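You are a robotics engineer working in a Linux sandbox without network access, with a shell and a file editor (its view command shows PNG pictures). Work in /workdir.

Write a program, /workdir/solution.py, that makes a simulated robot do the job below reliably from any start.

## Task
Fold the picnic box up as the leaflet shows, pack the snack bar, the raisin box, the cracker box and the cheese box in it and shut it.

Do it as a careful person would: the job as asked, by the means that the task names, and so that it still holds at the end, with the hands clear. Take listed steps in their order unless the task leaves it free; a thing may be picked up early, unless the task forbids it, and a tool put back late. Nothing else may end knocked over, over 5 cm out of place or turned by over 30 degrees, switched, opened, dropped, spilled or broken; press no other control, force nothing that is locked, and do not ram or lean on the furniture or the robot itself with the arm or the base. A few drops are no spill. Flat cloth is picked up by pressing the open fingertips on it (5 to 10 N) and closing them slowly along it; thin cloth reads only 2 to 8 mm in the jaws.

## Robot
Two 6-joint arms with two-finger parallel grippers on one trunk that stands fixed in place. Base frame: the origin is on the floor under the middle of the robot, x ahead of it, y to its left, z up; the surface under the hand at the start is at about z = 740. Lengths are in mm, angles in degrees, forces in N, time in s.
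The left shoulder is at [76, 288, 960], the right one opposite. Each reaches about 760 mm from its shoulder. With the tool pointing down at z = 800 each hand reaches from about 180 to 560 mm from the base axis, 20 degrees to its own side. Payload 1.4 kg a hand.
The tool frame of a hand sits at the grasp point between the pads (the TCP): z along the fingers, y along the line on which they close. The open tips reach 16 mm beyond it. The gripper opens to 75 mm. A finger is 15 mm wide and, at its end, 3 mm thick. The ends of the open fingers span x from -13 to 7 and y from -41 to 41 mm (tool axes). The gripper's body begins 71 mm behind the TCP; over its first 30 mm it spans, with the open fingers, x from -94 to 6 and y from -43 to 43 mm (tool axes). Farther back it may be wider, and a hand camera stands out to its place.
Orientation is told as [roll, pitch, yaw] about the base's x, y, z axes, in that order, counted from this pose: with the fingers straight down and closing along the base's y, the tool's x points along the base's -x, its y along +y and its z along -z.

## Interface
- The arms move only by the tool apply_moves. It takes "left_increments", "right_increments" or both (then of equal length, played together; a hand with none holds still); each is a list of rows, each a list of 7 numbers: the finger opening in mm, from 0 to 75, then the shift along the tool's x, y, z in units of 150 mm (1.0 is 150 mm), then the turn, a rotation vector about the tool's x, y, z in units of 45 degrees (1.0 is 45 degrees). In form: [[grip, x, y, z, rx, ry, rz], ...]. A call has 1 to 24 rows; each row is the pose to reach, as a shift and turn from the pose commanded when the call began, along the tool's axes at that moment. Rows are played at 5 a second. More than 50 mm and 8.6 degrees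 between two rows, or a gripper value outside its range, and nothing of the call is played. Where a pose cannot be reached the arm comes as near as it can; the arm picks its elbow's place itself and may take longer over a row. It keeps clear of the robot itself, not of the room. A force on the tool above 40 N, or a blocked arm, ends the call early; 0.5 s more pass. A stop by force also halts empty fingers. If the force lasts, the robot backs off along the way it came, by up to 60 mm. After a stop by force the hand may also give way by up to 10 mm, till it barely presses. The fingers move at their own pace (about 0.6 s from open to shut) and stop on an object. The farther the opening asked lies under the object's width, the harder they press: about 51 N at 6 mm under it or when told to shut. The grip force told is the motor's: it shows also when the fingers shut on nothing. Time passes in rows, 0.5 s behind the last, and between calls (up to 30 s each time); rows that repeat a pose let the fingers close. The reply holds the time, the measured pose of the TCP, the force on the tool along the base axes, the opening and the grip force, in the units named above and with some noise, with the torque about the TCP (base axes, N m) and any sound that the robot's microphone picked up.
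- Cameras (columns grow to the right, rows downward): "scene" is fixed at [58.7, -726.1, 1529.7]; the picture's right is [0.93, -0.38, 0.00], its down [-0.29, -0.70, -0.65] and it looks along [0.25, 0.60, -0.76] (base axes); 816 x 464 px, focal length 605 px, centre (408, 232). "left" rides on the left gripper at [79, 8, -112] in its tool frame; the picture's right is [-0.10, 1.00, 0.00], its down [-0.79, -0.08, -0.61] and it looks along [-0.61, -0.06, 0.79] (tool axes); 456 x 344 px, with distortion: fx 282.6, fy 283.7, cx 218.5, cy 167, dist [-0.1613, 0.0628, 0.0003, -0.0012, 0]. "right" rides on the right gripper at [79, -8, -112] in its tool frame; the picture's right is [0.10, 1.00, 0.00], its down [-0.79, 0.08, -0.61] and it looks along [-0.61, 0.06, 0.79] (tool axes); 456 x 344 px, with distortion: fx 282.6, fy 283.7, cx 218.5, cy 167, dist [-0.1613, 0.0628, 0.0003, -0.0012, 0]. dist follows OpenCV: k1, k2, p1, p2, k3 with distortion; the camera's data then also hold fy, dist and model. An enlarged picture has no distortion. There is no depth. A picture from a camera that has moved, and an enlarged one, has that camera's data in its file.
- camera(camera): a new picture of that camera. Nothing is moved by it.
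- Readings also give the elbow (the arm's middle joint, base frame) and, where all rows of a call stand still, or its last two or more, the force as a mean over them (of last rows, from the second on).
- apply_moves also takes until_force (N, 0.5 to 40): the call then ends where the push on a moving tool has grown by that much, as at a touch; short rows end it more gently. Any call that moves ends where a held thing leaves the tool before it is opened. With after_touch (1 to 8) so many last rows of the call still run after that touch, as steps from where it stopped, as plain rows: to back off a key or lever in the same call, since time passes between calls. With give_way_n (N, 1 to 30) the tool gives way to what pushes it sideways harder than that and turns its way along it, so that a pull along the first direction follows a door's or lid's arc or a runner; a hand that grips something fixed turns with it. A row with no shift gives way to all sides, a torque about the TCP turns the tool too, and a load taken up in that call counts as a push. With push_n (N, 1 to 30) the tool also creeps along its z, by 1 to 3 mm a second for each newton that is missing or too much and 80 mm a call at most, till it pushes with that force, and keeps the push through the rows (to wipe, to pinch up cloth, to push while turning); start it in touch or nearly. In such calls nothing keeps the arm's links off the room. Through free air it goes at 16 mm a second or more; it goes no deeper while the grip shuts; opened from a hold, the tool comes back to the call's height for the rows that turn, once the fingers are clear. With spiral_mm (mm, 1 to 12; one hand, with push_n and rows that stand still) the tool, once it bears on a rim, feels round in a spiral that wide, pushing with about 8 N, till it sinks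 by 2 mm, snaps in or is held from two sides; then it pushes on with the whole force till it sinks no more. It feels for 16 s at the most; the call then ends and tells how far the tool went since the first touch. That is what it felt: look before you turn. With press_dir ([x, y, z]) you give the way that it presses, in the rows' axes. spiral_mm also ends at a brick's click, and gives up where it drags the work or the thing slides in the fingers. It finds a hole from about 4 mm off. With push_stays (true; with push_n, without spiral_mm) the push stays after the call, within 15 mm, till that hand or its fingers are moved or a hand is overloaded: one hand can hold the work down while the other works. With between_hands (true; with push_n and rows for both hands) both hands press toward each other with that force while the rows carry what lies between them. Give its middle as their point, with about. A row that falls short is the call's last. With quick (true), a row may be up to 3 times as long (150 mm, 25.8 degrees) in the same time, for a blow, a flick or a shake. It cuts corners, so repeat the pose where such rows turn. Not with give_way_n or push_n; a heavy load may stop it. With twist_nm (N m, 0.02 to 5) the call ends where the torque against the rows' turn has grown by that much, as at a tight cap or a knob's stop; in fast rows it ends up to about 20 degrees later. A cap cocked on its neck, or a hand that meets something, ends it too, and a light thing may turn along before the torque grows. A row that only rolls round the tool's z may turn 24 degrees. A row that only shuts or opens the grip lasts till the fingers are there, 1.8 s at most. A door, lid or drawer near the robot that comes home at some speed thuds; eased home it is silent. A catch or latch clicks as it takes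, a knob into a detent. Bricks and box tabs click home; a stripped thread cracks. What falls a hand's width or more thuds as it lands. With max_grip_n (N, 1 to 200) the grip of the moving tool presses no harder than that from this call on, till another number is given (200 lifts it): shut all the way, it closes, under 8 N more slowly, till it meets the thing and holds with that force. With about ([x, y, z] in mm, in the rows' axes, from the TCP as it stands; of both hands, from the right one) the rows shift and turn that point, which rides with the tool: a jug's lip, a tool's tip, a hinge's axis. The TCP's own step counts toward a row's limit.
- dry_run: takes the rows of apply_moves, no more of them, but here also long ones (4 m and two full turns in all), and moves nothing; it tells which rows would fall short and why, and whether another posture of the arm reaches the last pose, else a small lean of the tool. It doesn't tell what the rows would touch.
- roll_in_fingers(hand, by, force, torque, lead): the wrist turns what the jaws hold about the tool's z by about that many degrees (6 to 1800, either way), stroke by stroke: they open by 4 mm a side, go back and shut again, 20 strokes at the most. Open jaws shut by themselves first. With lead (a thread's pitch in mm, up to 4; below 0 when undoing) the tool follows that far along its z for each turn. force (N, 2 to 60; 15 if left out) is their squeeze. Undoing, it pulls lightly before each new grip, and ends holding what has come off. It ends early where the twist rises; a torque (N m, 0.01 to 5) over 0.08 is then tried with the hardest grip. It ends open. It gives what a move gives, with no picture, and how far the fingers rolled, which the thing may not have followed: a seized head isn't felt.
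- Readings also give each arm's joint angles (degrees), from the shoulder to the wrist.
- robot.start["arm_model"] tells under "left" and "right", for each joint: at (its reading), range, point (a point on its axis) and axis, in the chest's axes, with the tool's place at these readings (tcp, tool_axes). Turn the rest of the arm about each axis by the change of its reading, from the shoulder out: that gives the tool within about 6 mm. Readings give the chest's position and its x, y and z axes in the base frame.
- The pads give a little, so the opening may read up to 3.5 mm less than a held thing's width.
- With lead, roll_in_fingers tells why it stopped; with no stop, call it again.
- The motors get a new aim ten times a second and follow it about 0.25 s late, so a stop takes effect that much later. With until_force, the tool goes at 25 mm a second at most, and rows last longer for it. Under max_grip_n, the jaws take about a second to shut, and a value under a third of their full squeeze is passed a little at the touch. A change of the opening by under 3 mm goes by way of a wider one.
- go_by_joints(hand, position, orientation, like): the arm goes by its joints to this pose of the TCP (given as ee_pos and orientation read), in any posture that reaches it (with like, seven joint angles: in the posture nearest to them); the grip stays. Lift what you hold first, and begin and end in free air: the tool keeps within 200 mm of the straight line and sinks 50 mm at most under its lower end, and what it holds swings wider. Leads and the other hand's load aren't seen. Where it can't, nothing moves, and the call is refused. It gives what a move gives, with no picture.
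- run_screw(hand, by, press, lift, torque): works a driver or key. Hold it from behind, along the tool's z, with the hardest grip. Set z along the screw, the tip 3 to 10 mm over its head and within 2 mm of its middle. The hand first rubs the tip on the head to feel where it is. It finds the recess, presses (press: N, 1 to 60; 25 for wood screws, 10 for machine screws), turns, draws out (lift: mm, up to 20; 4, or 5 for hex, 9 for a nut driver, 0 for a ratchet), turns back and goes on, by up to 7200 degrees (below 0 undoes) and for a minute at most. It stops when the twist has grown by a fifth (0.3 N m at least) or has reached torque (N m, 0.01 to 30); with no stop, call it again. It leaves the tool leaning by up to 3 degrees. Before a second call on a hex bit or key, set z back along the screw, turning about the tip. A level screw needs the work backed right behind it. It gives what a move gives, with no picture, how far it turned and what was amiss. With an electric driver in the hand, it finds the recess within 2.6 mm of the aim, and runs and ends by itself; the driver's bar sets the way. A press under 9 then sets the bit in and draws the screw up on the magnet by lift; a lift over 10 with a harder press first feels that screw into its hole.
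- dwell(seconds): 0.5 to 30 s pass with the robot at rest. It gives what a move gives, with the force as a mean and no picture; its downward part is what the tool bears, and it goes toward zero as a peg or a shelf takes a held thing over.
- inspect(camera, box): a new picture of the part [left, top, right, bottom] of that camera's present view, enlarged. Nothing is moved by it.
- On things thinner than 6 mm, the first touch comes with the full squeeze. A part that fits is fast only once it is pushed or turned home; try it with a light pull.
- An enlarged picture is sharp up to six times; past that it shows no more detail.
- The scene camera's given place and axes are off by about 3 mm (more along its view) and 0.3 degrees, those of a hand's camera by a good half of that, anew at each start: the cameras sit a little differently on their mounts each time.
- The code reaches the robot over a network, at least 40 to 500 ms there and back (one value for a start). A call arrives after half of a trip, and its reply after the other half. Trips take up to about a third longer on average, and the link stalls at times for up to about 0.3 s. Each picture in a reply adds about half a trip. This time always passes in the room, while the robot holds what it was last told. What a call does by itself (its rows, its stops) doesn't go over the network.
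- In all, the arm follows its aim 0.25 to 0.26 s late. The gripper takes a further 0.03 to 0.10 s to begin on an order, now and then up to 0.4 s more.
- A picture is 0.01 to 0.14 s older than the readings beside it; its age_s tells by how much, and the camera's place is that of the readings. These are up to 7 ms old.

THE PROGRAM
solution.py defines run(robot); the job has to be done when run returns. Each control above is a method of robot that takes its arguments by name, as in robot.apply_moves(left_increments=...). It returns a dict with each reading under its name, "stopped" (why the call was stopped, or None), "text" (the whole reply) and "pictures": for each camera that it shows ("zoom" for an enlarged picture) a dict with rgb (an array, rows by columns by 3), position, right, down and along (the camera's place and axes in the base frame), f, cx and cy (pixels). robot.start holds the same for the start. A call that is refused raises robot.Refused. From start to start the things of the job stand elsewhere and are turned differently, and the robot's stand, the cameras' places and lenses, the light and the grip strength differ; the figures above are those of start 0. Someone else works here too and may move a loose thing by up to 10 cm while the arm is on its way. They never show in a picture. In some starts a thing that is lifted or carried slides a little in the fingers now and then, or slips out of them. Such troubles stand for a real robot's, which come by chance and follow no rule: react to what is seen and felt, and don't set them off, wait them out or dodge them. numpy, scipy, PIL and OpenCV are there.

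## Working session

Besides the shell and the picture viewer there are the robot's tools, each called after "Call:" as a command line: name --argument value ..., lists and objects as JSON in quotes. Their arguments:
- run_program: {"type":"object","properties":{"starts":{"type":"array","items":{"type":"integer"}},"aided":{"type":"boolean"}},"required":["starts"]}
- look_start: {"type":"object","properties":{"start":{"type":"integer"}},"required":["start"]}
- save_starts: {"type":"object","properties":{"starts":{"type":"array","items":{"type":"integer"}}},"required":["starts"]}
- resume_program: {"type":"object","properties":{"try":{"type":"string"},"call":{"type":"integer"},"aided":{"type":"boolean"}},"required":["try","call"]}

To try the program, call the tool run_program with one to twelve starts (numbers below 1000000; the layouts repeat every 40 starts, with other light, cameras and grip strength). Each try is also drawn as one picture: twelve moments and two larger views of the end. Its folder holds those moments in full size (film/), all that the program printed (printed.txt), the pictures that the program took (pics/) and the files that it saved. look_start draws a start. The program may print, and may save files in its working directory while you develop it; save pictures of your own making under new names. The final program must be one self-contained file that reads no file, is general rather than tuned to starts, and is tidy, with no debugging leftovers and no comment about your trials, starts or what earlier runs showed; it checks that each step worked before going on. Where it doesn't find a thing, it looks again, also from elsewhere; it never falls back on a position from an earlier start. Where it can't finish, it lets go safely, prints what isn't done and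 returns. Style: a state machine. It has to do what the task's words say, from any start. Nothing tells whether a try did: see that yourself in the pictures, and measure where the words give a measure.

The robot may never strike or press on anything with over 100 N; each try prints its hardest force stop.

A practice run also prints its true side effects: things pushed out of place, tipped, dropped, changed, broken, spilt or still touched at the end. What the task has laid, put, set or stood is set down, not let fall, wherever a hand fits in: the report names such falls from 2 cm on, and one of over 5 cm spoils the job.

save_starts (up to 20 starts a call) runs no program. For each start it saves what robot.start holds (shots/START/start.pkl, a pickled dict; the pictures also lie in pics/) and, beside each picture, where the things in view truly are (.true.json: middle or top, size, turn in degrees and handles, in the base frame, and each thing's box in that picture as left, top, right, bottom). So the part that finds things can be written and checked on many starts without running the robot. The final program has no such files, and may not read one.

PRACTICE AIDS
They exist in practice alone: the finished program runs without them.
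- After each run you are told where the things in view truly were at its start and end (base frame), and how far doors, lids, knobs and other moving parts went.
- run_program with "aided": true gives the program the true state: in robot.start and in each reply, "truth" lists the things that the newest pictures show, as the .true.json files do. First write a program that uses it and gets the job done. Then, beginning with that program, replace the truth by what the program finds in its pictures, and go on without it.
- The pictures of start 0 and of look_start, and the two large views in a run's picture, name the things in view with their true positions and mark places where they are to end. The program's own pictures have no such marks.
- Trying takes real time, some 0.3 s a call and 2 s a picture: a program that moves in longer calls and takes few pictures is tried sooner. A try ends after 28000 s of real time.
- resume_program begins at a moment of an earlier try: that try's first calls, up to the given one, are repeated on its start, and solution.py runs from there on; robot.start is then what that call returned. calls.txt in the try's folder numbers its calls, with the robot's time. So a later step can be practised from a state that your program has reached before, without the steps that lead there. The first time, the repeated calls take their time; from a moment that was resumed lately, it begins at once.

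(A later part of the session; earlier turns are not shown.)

```bash
cd /workdir; cat src/model.py src/geo.py; cat mk.py; cat src/dev.py; cat tmp/ed.py; cat tmp/fake.py
```

```text
TABLE = 740.0
BOARD = 3.0
FLAT = 25.0
EAR_IN = 83.0
WORKPLACE = (411.0, 0.0, 0.0)


def blank():
    """The panels of the flat blank: name -> (parent, hinge point, outward direction, outline).

    The box frame has u from the front wall to the lid and v to the left, from the middle of the floor."""
    def both_ways(half):
        return half + [(u, -v) for u, v in half[::-1]]

    ear = [(70, 105), (127.2, 105), (124.6, 142), (111.4, 167.2), (70, 167.2)]
    wing = [(132, 96.5), (253.3, 96.5), (234, 151), (187, 151), (164, 138), (145, 123), (134.6, 108)]
    panels = {
        "floor": (None, (0, 0), (1, 0), both_ways([(-66.5, 108.2), (66.5, 108.2)])),
        "front": ("floor", (-66.5, 0), (-1, 0), both_ways([(-129, 105), (-66.5, 105)])),
        "back": ("floor", (66.5, 0), (1, 0), both_ways([(66.5, 105), (129.5, 105)])),
        "lid": ("back", (129.5, 0), (1, 0), both_ways([(129.5, 96.5), (259, 96.5)])),
        "tuck": ("lid", (259, 0), (1, 0), both_ways([(259, 92.5), (297, 92.5), (307, 88), (314, 80), (316.4, 72)])),
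    }
    for side, s in (("left", 1), ("right", -1)):
        for name, parent, v0, outline in (
            ("front ear", "front", 105, [(-u, v) for u, v in ear]),
            ("back ear", "back", 105, ear),
            ("wing", "lid", 96.5, wing),
            ("outer", "floor", 108.2, [(-68, 108.2), (68, 108.2), (68, 171.3), (-68, 171.3)]),
            ("top", side + " outer", 171.3, [(-63.5, 171.3), (63.5, 171.3), (63.5, 178.2), (-63.5, 178.2)]),
            ("inner", side + " top", 178.2, [(-63.4, 178.2), (63.4, 178.2), (60.7, 239), (-60.7, 239)]),
        ):
            panels[side + " " + name] = (parent, (0, s * v0), (0, s), [(u, s * v) for u, v in outline])
    out = {}
    for name, (parent, hinge, way, outline) in panels.items():
        outline = np.array(outline, float)
        if cv2.contourArea(outline.astype(np.float32), oriented=True) < 0:
            outline = outline[::-1]
        out[name] = (parent, vec(*hinge, BOARD / 2), vec(*way, 0), outline)
    return out


PANELS = blank()
NAMES = list(PANELS)


def within(outline, uv, margin=0.0):
    """Which of these points lie in a convex outline, grown by the margin."""
    side = np.roll(outline, -1, 0) - outline
    normal = np.c_[side[:, 1], -side[:, 0]] / np.linalg.norm(side, axis=1)[:, None]
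    return (uv @ normal.T - (outline * normal).sum(1) <= margin).all(1)


def outline_points():
    """Points along the panels' edges: panel number, place, outward normal, and whether the edge is a crease."""
    rows = []
    for i, name in enumerate(NAMES):
        outline = PANELS[name][3]
        for a, b in zip(outline, np.roll(outline, -1, 0)):
            n = max(1, round(np.linalg.norm(b - a) / 6))
            along = unit(b - a)
            rows += [(i, *(a + (b - a) * (k + 0.5) / n), along[1], -along[0]) for k in range(n)]
    rows = np.array(rows)
    u, v = np.abs(rows[:, 1:3]).T
    notch = (rows[:, 1] < -128) & (v < 13)
    tabs = (v > 238) & (u > 19) & (u < 51)
    rows = list(rows[~notch & ~tabs])
    rows += [(NAMES.index("front"), -129 + 10 * np.cos(a), 10 * np.sin(a), -np.cos(a), -np.sin(a)) for a in (-1, -0.5, 0, 0.5, 1)]
    rows = np.array(rows)
    crease = np.any([within(p[3], rows[:, 1:3] + 0.5 * rows[:, 3:5]) for p in PANELS.values()], 0)
    return rows[:, 0].astype(int), rows[:, 1:3], rows[:, 3:5], crease


EDGE_PANEL, EDGE_AT, EDGE_NORMAL, EDGE_CREASE = outline_points()


class Box:
    """Where the box stands and how far each crease is folded, in degrees."""

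    def __init__(self, x, y, yaw, folds=None):
        self.x, self.y, self.yaw = x, y, yaw
        self.folds = {**dict.fromkeys(NAMES, 0.0), **(folds or {})}

    def toward(self, goal, share):
        """The box moved by this share of the way to a pose (x, y, yaw)."""
        return Box(*(vec(self.x, self.y, self.yaw) * (1 - share) + vec(*goal) * share), self.folds)

    def is_at(self, goal, near):
        return np.hypot(self.x - goal[0], self.y - goal[1]) < near and abs(self.yaw - goal[2]) < near / 3.5

    def contains(self, snack):
        return (np.abs(self.local(vec(snack.x, snack.y, TABLE))[:2]) < (66, 105)).all()

    def way(self, u, v, z):
        return rot(EZ, self.yaw) @ vec(u, v, z)

    def at(self, u, v, z):
        return vec(self.x, self.y, TABLE) + self.way(u, v, z)

    def local(self, p):
        return (p - vec(self.x, self.y, TABLE)) @ rot(EZ, self.yaw)

    def folded(self, folds):
        return Box(self.x, self.y, self.yaw, {**self.folds, **folds})

    def on(self, name, u, v, z=BOARD / 2):
        """Where this point of the flat blank now is on its panel, and the panel's axes."""
        R, t = (part[NAMES.index(name)] for part in self.frames())
        return R @ vec(u, v, z) + t, R

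    def frames(self):
        """For each panel the turn and shift that take its flat points to the base frame."""
        out = {None: (rot(EZ, self.yaw), vec(self.x, self.y, TABLE))}
        for name, (parent, hinge, way, _) in PANELS.items():
            R, t = out[parent]
            fold = expm(vec(way[1], -way[0], 0) * np.radians(self.folds[name]))
            out[name] = (R @ fold, t + R @ (hinge - fold @ hinge))
        return np.array([out[n][0] for n in NAMES]), np.array([out[n][1] for n in NAMES])


def hand_points(hand, grip):
    """Balls (x, y, z, radius) that cover a gripper, in its tool frame."""
    out = [(-43, 0, z, 31) for z in (-110, -135, -160)]
    out += [(79, 8 if hand == "left" else -8, -112, 20), (45, 0, -115, 8), (15, 0, -118, 8), (-80, 0, -100, 18)]
    out += [(x, y, -80, 11) for x in (-84, -55, -28, -3) for y in (-35, 0, 35)]
    for s in (-1, 1):
        for x, y, z, r in ((-1, 1, 13, 3), (0, 2, 2, 4), (-13, 2, 2, 4), (-2, 5, -15, 6), (-29, 5, -15, 6), (-4, 9, -35, 9),
                           (-25, 9, -35, 9), (-45, 9, -35, 9), (-7, 14, -58, 12), (-35, 14, -58, 12), (-62, 14, -58, 12), (-88, 14, -62, 11)):
            out.append((x, s * (y + grip / 2), z, r))
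    return np.array(out, float)


def arm_balls(arm, q, hand, grip, load):
    """Balls (x, y, z, radius) that cover a whole arm at these joint angles, and the load in its fingers."""
    p, R, P, D = arm.chain(q)
    shoulder, elbow, wrist = P[1], P[2], P[3]
    along = unit(wrist - elbow)
    knee = elbow + 14 * along + 58 * np.cross(along, D[2])
    out = [np.r_[shoulder + (elbow - shoulder) * t, 36] for t in (0.2, 0.4, 0.6, 0.8)]
    out += [np.r_[elbow, 50], np.r_[knee, 45], np.r_[wrist, 44]]
    out += [np.r_[knee + (wrist - knee) * t, 35] for t in (0.2, 0.4, 0.6, 0.8)]
    centre = p + R @ vec(-43, 0, -167)
    out += [np.r_[P[4] + unit(P[4] - centre) * d, 35] for d in (0, 25)] + [np.r_[(wrist + P[4]) / 2, 36]]
    h = np.vstack([hand_points(hand, grip), load])
    return np.vstack([out, np.column_stack([h[:, :3] @ R.T + p, h[:, 3]])])


def gap(a, b):
    return (np.linalg.norm(a[:, None, :3] - b[None, :, :3], axis=2) - a[:, None, 3] - b[None, :, 3]).min()


def stand_gap(balls):
    """Distance of these balls from the robot's own platform and mast."""
    d = np.maximum(np.abs(balls[:, :3] - vec(35, 0, 835)) - vec(120, 445, 27), 0)
    mast = np.hypot(balls[:, 0] + 40, balls[:, 1]) - 45
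    return (np.minimum(np.linalg.norm(d, axis=1), mast) - balls[:, 3]).min()


def card_gaps(balls, box):
    """Distance of these balls from each panel."""
    out = []
    for R, t, name in zip(*box.frames(), NAMES):
        outline, c = PANELS[name][3], (balls[:, :3] - t) @ R
        side = np.roll(outline, -1, 0) - outline
        normal = np.c_[side[:, 1], -side[:, 0]] / np.linalg.norm(side, axis=1)[:, None]
        beside = np.maximum((c[:, :2] @ normal.T - (outline * normal).sum(1)).max(1), 0)
        out.append((np.hypot(beside, np.maximum(np.abs(c[:, 2] - BOARD / 2) - BOARD / 2, 0)) - balls[:, 3]).min())
    return np.array(out)
"""mk.py [LAST] [snapfile [FIRST]]: build a development solution.py;  mk.py final: the clean one"""
import sys,os,re
a=sys.argv[1:]+['']*3
src=''.join(open(f'/workdir/src/{n}.py').read() for n in('base','model','geo','view','hand','snack','rig','skills','job'))
if a[0]=='final':
    src=src.replace("    def note(self, *words, **more): pass\n\n","")
    src=re.sub(r'(?m)^ *self\.(note|tab)\(.*\n','',src)
else:
    src+=f"\nTAIL={os.environ.get('TAIL',40 if a[1] else 1)}\nLAST={a[0]!r}\nFIRST={a[2]!r}\nSNAP={open(a[1]).read() if a[1] else ''!r}\n"+open('/workdir/src/dev.py').read()
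    if a[2].startswith('exp'): src+='\n'+open('/workdir/src/exp.py').read()
compile(src,'solution','exec')
open('/workdir/solution.py','w').write(src)


# ---------------- development harness
import pickle, base64, zlib, time, sys
TN = {'front wall': 'front', 'back wall': 'back', 'lid': 'lid', 'tuck flap': 'tuck', 'lid flap': 'tuck'}
for s_ in HANDS:
    TN.update({s_ + ' outer wall': s_ + ' outer', s_ + ' wall top': s_ + ' top', s_ + ' inner wall': s_ + ' inner', s_ + ' front ear': s_ + ' front ear', s_ + ' back ear': s_ + ' back ear', s_ + ' lid wing': s_ + ' wing'})
def short(n): return ''.join(w[0] for w in n.split()).upper() if ' ' in n else n[:2]
OUT = []
def print(*a):
    OUT.append(' '.join(map(str, a))); open('notes.txt', 'a').write(OUT[-1] + '\n')
class Counted:
    def __init__(s, robot, n): s.robot, s.n, s.start, s.Refused, s.log, s.truth = robot, n, robot.start, robot.Refused, [], robot.start.get('truth', []); s.known = {}
    def __getattr__(s, name):
        def call(**kw):
            r = getattr(s.robot, name)(**kw); s.n += 1; s.truth = r.get('truth', s.truth); s.known.update({t['name']: t for t in s.truth})
            s.log.append((s.n, name, {k: v for k, v in r.items() if k not in ('pictures', 'arm_model')}, [h.q.copy() for h in s.job.hands]))
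            odd = [str(v)[:90] for k, v in r.items() if v and (k == 'stopped' or 'out of reach' in k or 'sound' in k or 'heard' in k)]
            if odd: print('   !', s.n, *odd)
            return r
        return call
def overlay(v, B, k=1):
    im = cv2.resize(v.rgb[:, :, ::-1], None, fx=k, fy=k, interpolation=cv2.INTER_CUBIC).copy(); Rs, ts = B.frames()
    for i, n in enumerate(NAMES):
        o = PANELS[n][3]; P = np.vstack([np.linspace(a, b, 8) for a, b in zip(o, np.roll(o, -1, 0))]); px, ok = v.project(np.c_[P, np.full(len(P), 1.5)] @ Rs[i].T + ts[i])
        q = np.round(((px + .5) * k - .5) * 16).astype(np.int32)
        for j in range(len(q) - 1):
            if ok[j] and ok[j + 1]: cv2.line(im, tuple(map(int, q[j])), tuple(map(int, q[j + 1])), (0, 0, 255), 1, cv2.LINE_AA, 4)
    return im
class Dev(Job):
    def note(self, *words, views=(), box=None, found=None):
        R = self.robot; T = {t['name']: t for t in R.truth}; out = [R.n, *[round(float(w), 1) if isinstance(w, (float, np.floating)) else w.round(1).tolist() if isinstance(w, np.ndarray) else w for w in words]]
        if found is not None:
            for n, s in found.items():
                t = R.known.get(n); out.append(n[:4] + (' NONE' if s is None else ' %d %d' % (s.x, s.y) + ('L' if s.size[2] != SNACKS[n][2] else '') + (' (%.0f %.0f %.0f%s)' % (s.x - t['centre'][0], s.y - t['centre'][1], (s.yaw - t['yaw'] + 90) % 180 - 90, ' tilt' * (t['tilt'] > 3)) if t else '')))
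            if found: pickle.dump(([(v.rgb, v.R, v.p, v.f, v.centre, v.dist) for v in views], vars(self.box), vars(self.box), list(R.known.values())), open('s%03d.pkl' % R.n, 'wb'))
        elif box is not None:
            out = out[:3] + ['est', round(box.x, 1), round(box.y, 1), round(box.yaw, 1), {short(k): round(float(a)) for k, a in box.folds.items() if k in words[2]}, 'mis', round(float(misfit(views, box)), 3)]
            for i, v in enumerate(views): cv2.imwrite('z%03d%s.png' % (R.n, 'abcd'[i]), overlay(v, box))
            pickle.dump(([(v.rgb, v.R, v.p, v.f, v.centre, v.dist) for v in views], vars(self.box), vars(box), R.truth), open('m%03d.pkl' % R.n, 'wb'))
        elif self.box is not None:
            h = self.worker; p, Rm = h.true_pose(*read_pose(self.reading, h.name), h.q); g = h.pose()
            out += ['tip', self.box.local(p + Rm @ vec(-1.5, 0, 16)).round().astype(int).tolist(), 'd', ((p + 16 * Rm[:, 2] - g.p - 16 * g.R[:, 2]) @ rot(EZ, self.box.yaw)).round().astype(int).tolist(), 'a', int(np.degrees(np.linalg.norm(logm(Rm.T @ g.R)))), 'F', [int(x) for x in self.reading[h.name + '_wrist_force']], 'H', int(self.reading[self.other(h).name + '_wrist_force'][2])]
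        if 'picnic box' in T:
            b = T['picnic box']; out += ['|', int(b['centre'][0]), int(b['centre'][1]), int(b['yaw'] + 90), *(['tilt', b['tilt']] if b['tilt'] else [])]
            out += [' '.join('%s%d' % (short(TN.get(n[11:], n)), round(t['now'])) for n, t in T.items() if 'now' in t and abs(t['now']) > 1.9)]
        print(*out)
    def tab(self, hand, *w):
        T = {t['name'][11:]: t.get('now') for t in self.robot.truth}; o, t, i = (T.get(hand.name + n, 0) for n in (' outer wall', ' wall top', ' inner wall'))
        p = vec(108.2, 1.5) + 63.1 * vec(cos(o), sin(o)) + 6.9 * vec(cos(o + t), sin(o + t)) + 63.8 * vec(cos(o + t + i), sin(o + t + i))
        print(self.robot.n, 'tab', *w, o, t, i, p.round(1), 'open', self.reading[hand.name + '_opening'], self.reading[hand.name + '_finger_force'], [int(x) for x in self.reading[hand.name + '_wrist_force']])
    def zoom(self, w=110, at=(0, 0, 40)):
        px = View(self.scene_picture).project(self.box.at(*at)[None])[0][0]
        r = self.robot.inspect(camera='scene', box=[int(max(0, px[0] - w)), int(max(0, px[1] - w * .57)), int(min(816, px[0] + w)), int(min(464, px[1] + w * .57))])
        cv2.imwrite('z%03ds.png' % self.robot.n, r['pictures']['zoom']['rgb'][:, :, ::-1])
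    def tipshot(self, hand):
        r = self.robot.inspect(camera=hand.name, box=[150, 75, 302, 189])
        cv2.imwrite('z%03dt.png' % self.robot.n, r['pictures']['zoom']['rgb'][:, :, ::-1])
def pack(o):
    if isinstance(o, dict): return {k: pack(v) for k, v in o.items()}
    if isinstance(o, list): return [pack(v) for v in o]
    if isinstance(o, Pose): return ('POSE', tuple(o))
    if type(o).__name__ in ('Hand', 'Arm', 'Box', 'Snack'): return ('OBJ', type(o).__name__, pack(vars(o)))
    return o
def unpack(o):
    if isinstance(o, dict): return {k: unpack(v) for k, v in o.items()}
    if isinstance(o, list): return [unpack(v) for v in o]
    if isinstance(o, tuple) and len(o) == 2 and isinstance(o[0], str) and o[0] == 'POSE': return Pose(*o[1])
    if isinstance(o, tuple) and len(o) == 3 and isinstance(o[0], str) and o[0] == 'OBJ':
        x = object.__new__(globals()[o[1]]); vars(x).update(unpack(o[2])); return x
    return o
def snap(job, state):
    d = {k: v for k, v in vars(job).items() if k not in ('robot', 'carried')}; d['worker'] = job.hands.index(job.worker); d['reading'] = {k: v for k, v in job.reading.items() if k not in ('pictures', 'truth', 'text')}
    d['rim'] = job.rim and (job.hands.index(job.rim.hand), *job.rim[1:])
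    open('snap_%s_%d.txt' % (state, job.robot.n), 'w').write(base64.b64encode(zlib.compress(pickle.dumps((job.robot.n, state, pack(d))))).decode())
    print('==', state, job.robot.n, 't', job.reading.get('time_s'))
def watched(state):
    def f(self, *a):
        snap(self, state)
        return 'done' if state == LAST else getattr(Job, state)(self, *a)
    return f
for s_ in [*STATES, 'recover']: setattr(Dev, s_, watched(s_))
def run(robot):
    if SNAP:
        n, state, d = pickle.loads(zlib.decompress(base64.b64decode(SNAP))); job = object.__new__(Dev); vars(job).update(unpack(d))
        job.robot = Counted(robot, n); job.worker = job.hands[job.worker]; state = FIRST or state
        job.rim = d.get('rim') and Rim(job.hands[d['rim'][0]], *d['rim'][1:]); job.box = job.box.folded({})
        for x in job.snacks.values(): vars(x).setdefault('parked', True); vars(x).setdefault('packed', False)
    else:
        job = Dev(Counted(robot, 0)); state = 'survey'; job.scene_picture = dict(robot.start['pictures']['scene'], rgb=np.zeros((464, 816, 3), np.uint8))
    job.robot.job = job
    try:
        if state == 'exp': state = job.exp()
        job.run(state)
    finally:
        job.note('end')
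        sys.stdout.write('\n'.join([x for x in OUT[:-TAIL] if x.startswith('Trying')] + OUT[-TAIL:]) + '\n')
        pickle.dump(job.robot.log, open('log.pkl', 'wb'))
def sub(f,a,b):
    f='/workdir/src/'+f+'.py';s=open(f).read(); assert s.count(a)==1,(f,a,s.count(a)); open(f,'w').write(s.replace(a,b))
"""kinematic dry run: fake.py starts [first_state]"""
import sys,os,pickle,json,time
exec(''.join(open(f'/workdir/src/{n}.py').read() for n in('base','model','geo','view','hand','snack','rig','skills','job') if os.path.exists(f'/workdir/src/{n}.py')))
VERBOSE=os.environ.get('V')
sys.path.insert(0,'/workdir/tmp');from s1 import truth
search_box=lambda v,b,*a:b
search_folds=lambda v,b,*a:b
agreement=lambda *a:0
class FakeRobot:
    class Refused(Exception): pass
    def __init__(s,S): s.start=S; s.t=0; s.P={h:read_pose(S,h) for h in HANDS}; s.n=0; s.g={h:75. for h in HANDS}
    def reading(s):
        r={'stopped':None,'heard':'click'}
        for h in HANDS: r.update({h+'_ee_pos':s.P[h][0],h+'_orientation':Rot.from_matrix(s.P[h][1]@DOWN).as_euler('xyz',degrees=True),h+'_wrist_force':[0,0,0],h+'_wrist_torque':[0,0,0],h+'_opening':s.g[h],h+'_finger_force':0})
        return r
    def apply_moves(s,**k):
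        for h in HANDS:
            rows=k.get(h+'_increments')
            if rows:
                p0,R0=s.P[h];a=(p0,R0);n=len(rows);assert n<=24
                for r in rows:
                    b=(p0+R0@np.array(r[1:4])*150,R0@expm(np.radians(np.array(r[4:])*45)));assert np.linalg.norm(b[0]-a[0])<50 and np.degrees(np.linalg.norm(logm(a[1].T@b[1])))<8.6;a=b
                s.P[h]=a;s.g[h]=r[0]
        s.t+=n*.2+.8;s.n+=1;return s.reading()
    def dwell(s,seconds): s.t+=seconds+.3;return s.reading()
class Fake(Job):
    def look(s,h,true=True): s.pics+=1;return None
    def measure(s,*a,**k): pass
    def note(s,*a,**k):
        if os.environ.get('N'): print('      ',a[0],s.low.round(),round(s.miss,1),*sorted(s.hit));s.low=np.full(4,999.);s.miss=0;s.hit=set()
        if a[0] in('park','pack') and (a[2]<8 or VERBOSE): print('    ',a[0],a[1],round(a[2],1),*[np.round(x).astype(int) for x in a[3:] if x is not None])
    def zoom(s,*a): pass
    def tab(s,*a): pass
    def holds(s,h): return True
    def opening(s,h): return s.carried[0].width(square(s.carried[1][0])) if s.carried and h is s.worker else h.grip
    def find_snacks(s):
        global find_snack
        find_snack=lambda views,n,box,near=None: near.put(near.x,near.y,near.yaw) if near else None if os.environ.get('SCAN') and len(views)<11 else Snack(n,*s.T[n]['centre'][:2],s.T[n]['yaw'])
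        super().find_snacks()
    def check_hold(s,*a): pass
    def tipshot(s,*a): pass
    def touch(s,h,p): s.move({h:[p]})
    def force(s,h): return -h.pose().push
    def play(s,rows,**o):
        n=max(len(r) for r in rows.values())
        for i in range(0,n,2):
            st={h:(rows[h][min(i,len(rows[h])-1)] if h in rows else (h.q,h.grip)) for h in s.hands}
            for h in rows:
                q,g=st[h];ob=s.other(h).balls(*st[s.other(h)]);r=s.room(h,q,g,ob);b=h.balls(q,g)
                c=card_gaps(b,s.box);s.hit|={h.name[0]+':'+NAMES[j]+'%d'%(c[j]//3*3) for j in np.flatnonzero(c<0) if NAMES[j] in('lid','tuck','back','left wing','right wing')}
                s.low=np.minimum(s.low,[r[2],min(r[3]+30,gap(b[:17],ob),gap(b,ob[:17])),(b[:33,2]-b[:33,3]).min()-740,r[4] if h.load.size==0 else 99]);s.lim=np.minimum(s.lim,np.minimum(q-h.arm.lo,h.arm.hi-q))
        return super().play(rows,**o)
def make(k):
    S=pickle.load(open(f'/workdir/shots/{k}/start.pkl','rb'));T=truth(k)
    J=Fake(FakeRobot(S));b=T['picnic box'];J.box=Box(b['centre'][0],b['centre'][1],b['yaw']+90);J.pics=0;J.T=T
    for h in J.hands:
        def wrap(h=h,f=h.command):
            def c(p,R,q):
                o=f(p,R,q)
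                if q is not h.arm.q0: J.miss=max(J.miss,o[3])
                return o
            h.command=c
        wrap()
    J.worker=J.hands[int(J.box.y<0)];J.low=np.full(4,999.);J.lim=np.full(6,999.);J.miss=0;J.hit=set()
    return J
def go(J,state,last='done',show=True):
    while state not in(last,'done'):
        J.low=np.full(4,999.);J.lim=np.full(6,999.);J.miss=0;J.hit=set();t=J.robot.t;c=time.time()
        try: nxt=getattr(J,state)()
        except Trouble as e: nxt='done';print('  TROUBLE',state,e)
        bad=J.low[0]<42 or J.low[1]<55 or J.low[2]<6 or J.miss>6
        if show or bad: print(f'  {state:14s} t{J.robot.t-t:4.0f} cpu{time.time()-c:3.0f} stand/arm/table/leaf',J.low.round().astype(int),'lim',J.lim.round().astype(int),'miss',round(J.miss,1),'BAD' if bad else '',*sorted(J.hit))
        state=nxt
if __name__=='__main__':
    for k in eval(sys.argv[1]):
        J=make(k);print(k,round(J.box.x),round(J.box.y),round(J.box.yaw));go(J,sys.argv[2],sys.argv[3] if len(sys.argv)>3 else 'done',len(eval(sys.argv[1]))<4)
```

```bash
cd /workdir; cat tmp/e13.py; echo ------; cat tmp/e11.py; echo -----
```

```text
exec(open('/workdir/tmp/fake.py').read().split("if __name__")[0])
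def rise(self, hand, angle, lean, u=-22, radius=None, clear=0.0):
    radius = radius or np.interp(angle, (20, 50), (116, 108))
    normal = self.box.way(0, -hand.side * sin(angle), cos(angle))
    point = self.box.at(u, hand.side * (108.2 + radius * cos(angle)), BOARD / 2 + radius * sin(angle)) - (4.5 + clear) * normal
    return tip_at(point, tool_axes(self.box, hand.side, *lean))
def ev(J,h,p):
    q,off=h.command(p.p,p.R,h.arm.q0)[2:];b=h.balls(q,p.grip);r=J.room(h,q,p.grip);c=card_gaps(b,J.box)
    return np.r_[c[[NAMES.index(n) for n in(h.name+' wing','lid')]],(b[:33,2]-b[:33,3]).min()-740,r[2],r[3],off,np.minimum(q-h.arm.lo,h.arm.hi-q).min()].round().astype(int).tolist()
def setup(pose,i=1):
    J=make(36);J.box=Box(*pose,{'back':91,'front':84,'left front ear':83,'right front ear':83,'right back ear':83,'right outer':40});h=J.hands[i];o=J.other(h);o.q=J.reach(o,J.rim_pose(o,84),50);o.grip=0
    return J,h
if __name__=='__main__':
  for pose in ((411,0,0),(382,0,0),(390,15,8),(390,-15,-8)):
    J,h=setup(pose);print(pose,'wing lid table stand arm miss lim')
    for a in (30,40,50,60,70,80,90):
        print('  rise',a,ev(J,h,J.rise_pose(h,a)),ev(J,h,rise(J,h,a,(46,20,180))),ev(J,h,rise(J,h,a,(46,17,200))),ev(J,h,rise(J,h,a,(46,17,160))))
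    for a in (6,30,60,90,114,126,140,156,180): print('  roll',a,ev(J,h,J.roll_pose(h,a)))
    for a in (50,70,90): print('  cradle',a,ev(J,h,J.cradle_pose(h,a)))
------
exec(open('/workdir/tmp/e10.py').read().split("if __name__=='__main__':\n  for")[0])
for lean in ((57,20,150),(60,20,165),(62,10,180),(60,20,180),(60,30,180),(65,20,165),(65,35,165),(60,35,150),(55,10,195)):
    print(lean)
    for a in (-26,0,20,40,60,75,90):
        e,q=ev(lean,a);print('  ',a,e.round().astype(int),q.round().astype(int))
-----
```

```bash
cd /workdir; cat src/snack.py | head -70; sed -n 150,233p src/view.py
```

```text
SNACKS = {"snack bar": (125, 34, 21), "cheese box": (46, 20, 50), "cracker box": (52, 22, 56), "raisin box": (42, 19, 56)}
UNKNOWN = 0.125


class Snack:
    """A snack as a block: its middle, its turn, its length, width and height as it lies, and the level under it."""

    def __init__(self, name, x, y, yaw, size=None, level=TABLE):
        self.name, self.x, self.y, self.yaw, self.level = name, x, y, yaw, level
        self.size = vec(*(SNACKS[name] if size is None else size))
        self.parked = self.packed = False

    def put(self, x, y, yaw, level=TABLE):
        return Snack(self.name, x, y, yaw, self.size, level)

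    def points(self, local):
        return local @ rot(EZ, self.yaw).T + vec(self.x, self.y, self.level + self.size[2] / 2)

    def balls(self):
        radius = self.size.min() / 2
        grid = np.meshgrid(*[np.linspace(radius - half, half - radius, int(np.ceil(half / radius * 1.5 - 0.5))) for half in self.size / 2])
        centres = self.points(np.column_stack([g.ravel() for g in grid]))
        return np.c_[centres, np.full(len(centres), radius + 2)]

    def width(self, turn):
        """Its width between fingers that point along this turn from its length."""
        return self.size[1 - round(turn / 90) % 2]

    def grasp(self, turn, lean, near, grip):
        """The fingers astride it, with the wrist leaning toward this turn from its length and nearer to that end by so much."""
        heading = rot(EZ, self.yaw + turn) @ EX
        R = axes(-cos(lean) * EZ - sin(lean) * heading, heading)
        pads = vec(self.x, self.y, self.level + max(15.5, self.size[2] - 22)) + near * heading
        return Pose(pads - 4 * R[:, 2], R, min(75.0, self.width(turn) + grip))

    def corners(self, grow=0.0):
        """The corners of its hull; the bar's wrapper is flat at both ends, and a carton's edges are blunt."""
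        cuts = ((13, 0, 0), (0, 1, 9)) if self.name == "snack bar" else ((2, 0, 0), (0, 2, 0), (0, 0, 2))
        signs = np.array([(x, y, z) for x in (-1, 1) for y in (-1, 1) for z in (-1, 1)])
        return self.points(np.vstack([signs * (self.size / 2 - cut + grow) for cut in cuts]))


def colours(view):
    """Which pixels have the colour of each snack, which that of the bare table, and which are bright."""
    px, seen = view.project(np.array([(x, y, TABLE) for x in range(200, 760, 16) for y in range(-600, 600, 16)]))
    px = px[seen & (sample(view.table, px) > 0)]
    warm, light = (np.median(sample(image, px)) if len(px) > 10 else plain for image, plain in ((view.warm, -0.25), (view.light, 90)))
    return {"raisin box": (view.green < -0.48) & (view.warm > 0.4) & (view.green + 0.5 * view.warm < -0.05),
            "cheese box": (view.green > 0.24) & (view.green + view.warm > 0.24),
            "cracker box": (view.warm < warm - 0.24) & (view.light > 22),
            "snack bar": (view.warm > 0.55) & (view.green > -0.38) & (view.green < 0),
            "table": (view.table > 0) & (np.abs(view.warm - warm) < 0.14) & (view.light < 1.3 * light),
            "bright": view.light > 0.75 * light}


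def hull_mask(view, points, shape, origin=0.0, scale=1.0):
    mask = np.zeros(shape, np.uint8)
    px = (view.project(points)[0] - origin + 0.5) * scale - 0.5
    cv2.fillConvexPoly(mask, cv2.convexHull(np.round(np.clip(px, -2000, 3000) * 8).astype(np.int32)), 1, shift=3)
    return mask


def snack_evidence(view, name, box):
    """Which pixels have the snack's colour, and for each pixel how much speaks for its showing the snack."""
    covered = cv2.dilate(box_mask(view, box), np.ones((9, 9), np.uint8)) > 0
    kinds = colours(view)
    own = kinds[name] & ~(covered & (name == "snack bar"))
    evidence = np.where(kinds["bright"], 0.5, UNKNOWN).astype(np.float32)
    for name in folds:
        angles = box.folds[name] + np.arange(-160, 120, 5.0)
        angles = [*angles[(angles > -36) & (angles < 56)], EAR_IN] if "ear" in name else angles[(angles > -6) & (angles < 104)]
        box = box.folded({name: max(angles, key=lambda a: sum(agreement(v, box.folded({name: a})) for v in views) - 2.5 * abs(a - box.folds[name]))})
    return box


def misfit(views, box):
    """The share of the box's picture that shows table, or that is missing from the card around it."""
    wrong, right = 0, 1
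    for view in views:
        mask, blur = box_mask(view, box), np.ones((7, 7), np.uint8)
        around = cv2.dilate(mask, blur, iterations=5) - cv2.dilate(mask, blur, iterations=2)
        wrong += (view.table * cv2.erode(mask, blur)).sum() + (view.card * around).sum()
        right += (view.card * mask).sum()
    return wrong / right


def search_box(views, box, reach, turn):
    """The pose within this reach and turn of the given one that best fits the pictures, roughly."""
    Rs, ts = Box(0, 0, 0, box.folds).frames()
    inner = np.einsum("nij,nj->ni", Rs[EDGE_PANEL, :, :2], EDGE_AT - 9 * EDGE_NORMAL) + ts[EDGE_PANEL]
    outer = np.einsum("nij,nj->ni", Rs[EDGE_PANEL, :, :2], EDGE_AT + 9 * EDGE_NORMAL) + ts[EDGE_PANEL]
    best, step = box.folded({}), max(reach / 14, 4.0)
    while True:
        shifts = np.arange(-reach, reach + 0.1, step)
        shifts = np.array([(x, y, 0) for x in shifts for y in shifts]) + vec(best.x, best.y, 0)
        clear = [np.isinf(depth_to_card(v.p, outer @ rot(EZ, best.yaw).T + vec(best.x, best.y, 0), *best.frames())) for v in views]
        found = []
        for yaw in best.yaw + np.linspace(-turn, turn, 2 * int(np.ceil(turn * 3 / step)) + 1):
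            score = np.zeros(len(shifts))
            for view, free in zip(views, clear):
                for points, sign in ((inner[free][::3], 1), (inner[~free][::12], 1), (outer[free][::3], -1)):
                    px, seen = view.project((points @ rot(EZ, yaw).T + shifts[:, None]).reshape(-1, 3))
                    score += sign * (seen * sample(view.card - view.table, px)).reshape(len(shifts), -1).sum(1)
            found.append((score.max(), *shifts[score.argmax(), :2], yaw))
        best.x, best.y, best.yaw = max(found)[1:]
        if step <= 4:
            return best
        reach, turn, step = 1.5 * step, step / 2, max(step / 3, 4.0)


def moved_camera(view, x):
    """The camera's axes and place after a shift and a turn (degrees) about a point before it."""
    turn = expm(np.radians(x[3:]))
    pivot = view.p + 150 * view.R[2]
    return view.R @ turn.T, pivot + x[:3] + turn @ (view.p - pivot)


def place_camera(view, box, spread):
    """Where a camera truly is, from the box's outline: its shift and turn, and the weight of that; None if it is not seen."""
    seeming, pivot, frames = search_box([view], box, 56, 8), view.p + 150 * view.R[2], box.frames()
    x = np.r_[box.at(*seeming.local(pivot)) - pivot, 0, 0, box.yaw - seeming.yaw]
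    for reach in (24, 16, 10, 6, 3, 2):
        edges = find_edges(view, box, reach, *moved_camera(view, x))
        if len(edges[0]) < 35:
            return None
        x, weight = settle(lambda y: edge_errors(view, edges, frames, *moved_camera(view, y)), x, spread, max(1.5, reach / 2))
    if np.median(np.abs(edge_errors(view, edges, frames, *moved_camera(view, x)))) > 0.8:
        return None
    return x, weight


def fit_box(views, box, folds=()):
    """Fit the box's pose and these folds to its edges; gives the box and the number of edge points that agree with it."""
    spread = np.r_[15, 15, 5, np.full(len(folds), 12.0), np.tile([0.3, 0.3, 1.0, 0.3, 0.3, 0.3], len(views))]
    n = 3 + len(folds)

    def posed(x):
        new = Box(box.x + x[0], box.y + x[1], box.yaw + x[2], box.folds)
        new.folds.update({name: box.folds[name] + d for name, d in zip(folds, x[3:])})
        return new, [moved_camera(v, y) for v, y in zip(views, x[n:].reshape(-1, 6))]

    def errors(x):
        new, cameras = posed(x)
        frames = new.frames()
        return np.concatenate([edge_errors(v, e, frames, *c) for v, e, c in zip(views, edges, cameras)])

    x = np.zeros(len(spread))
    for reach in (12, 7.2, 3.6, 2):
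        new, cameras = posed(x)
        edges = [find_edges(v, new, reach, *c) for v, c in zip(views, cameras)]
        x = settle(errors, x, spread, max(1.5, reach / 2))[0]
    return posed(x)[0], int((np.abs(errors(x)) < 2).sum())
```

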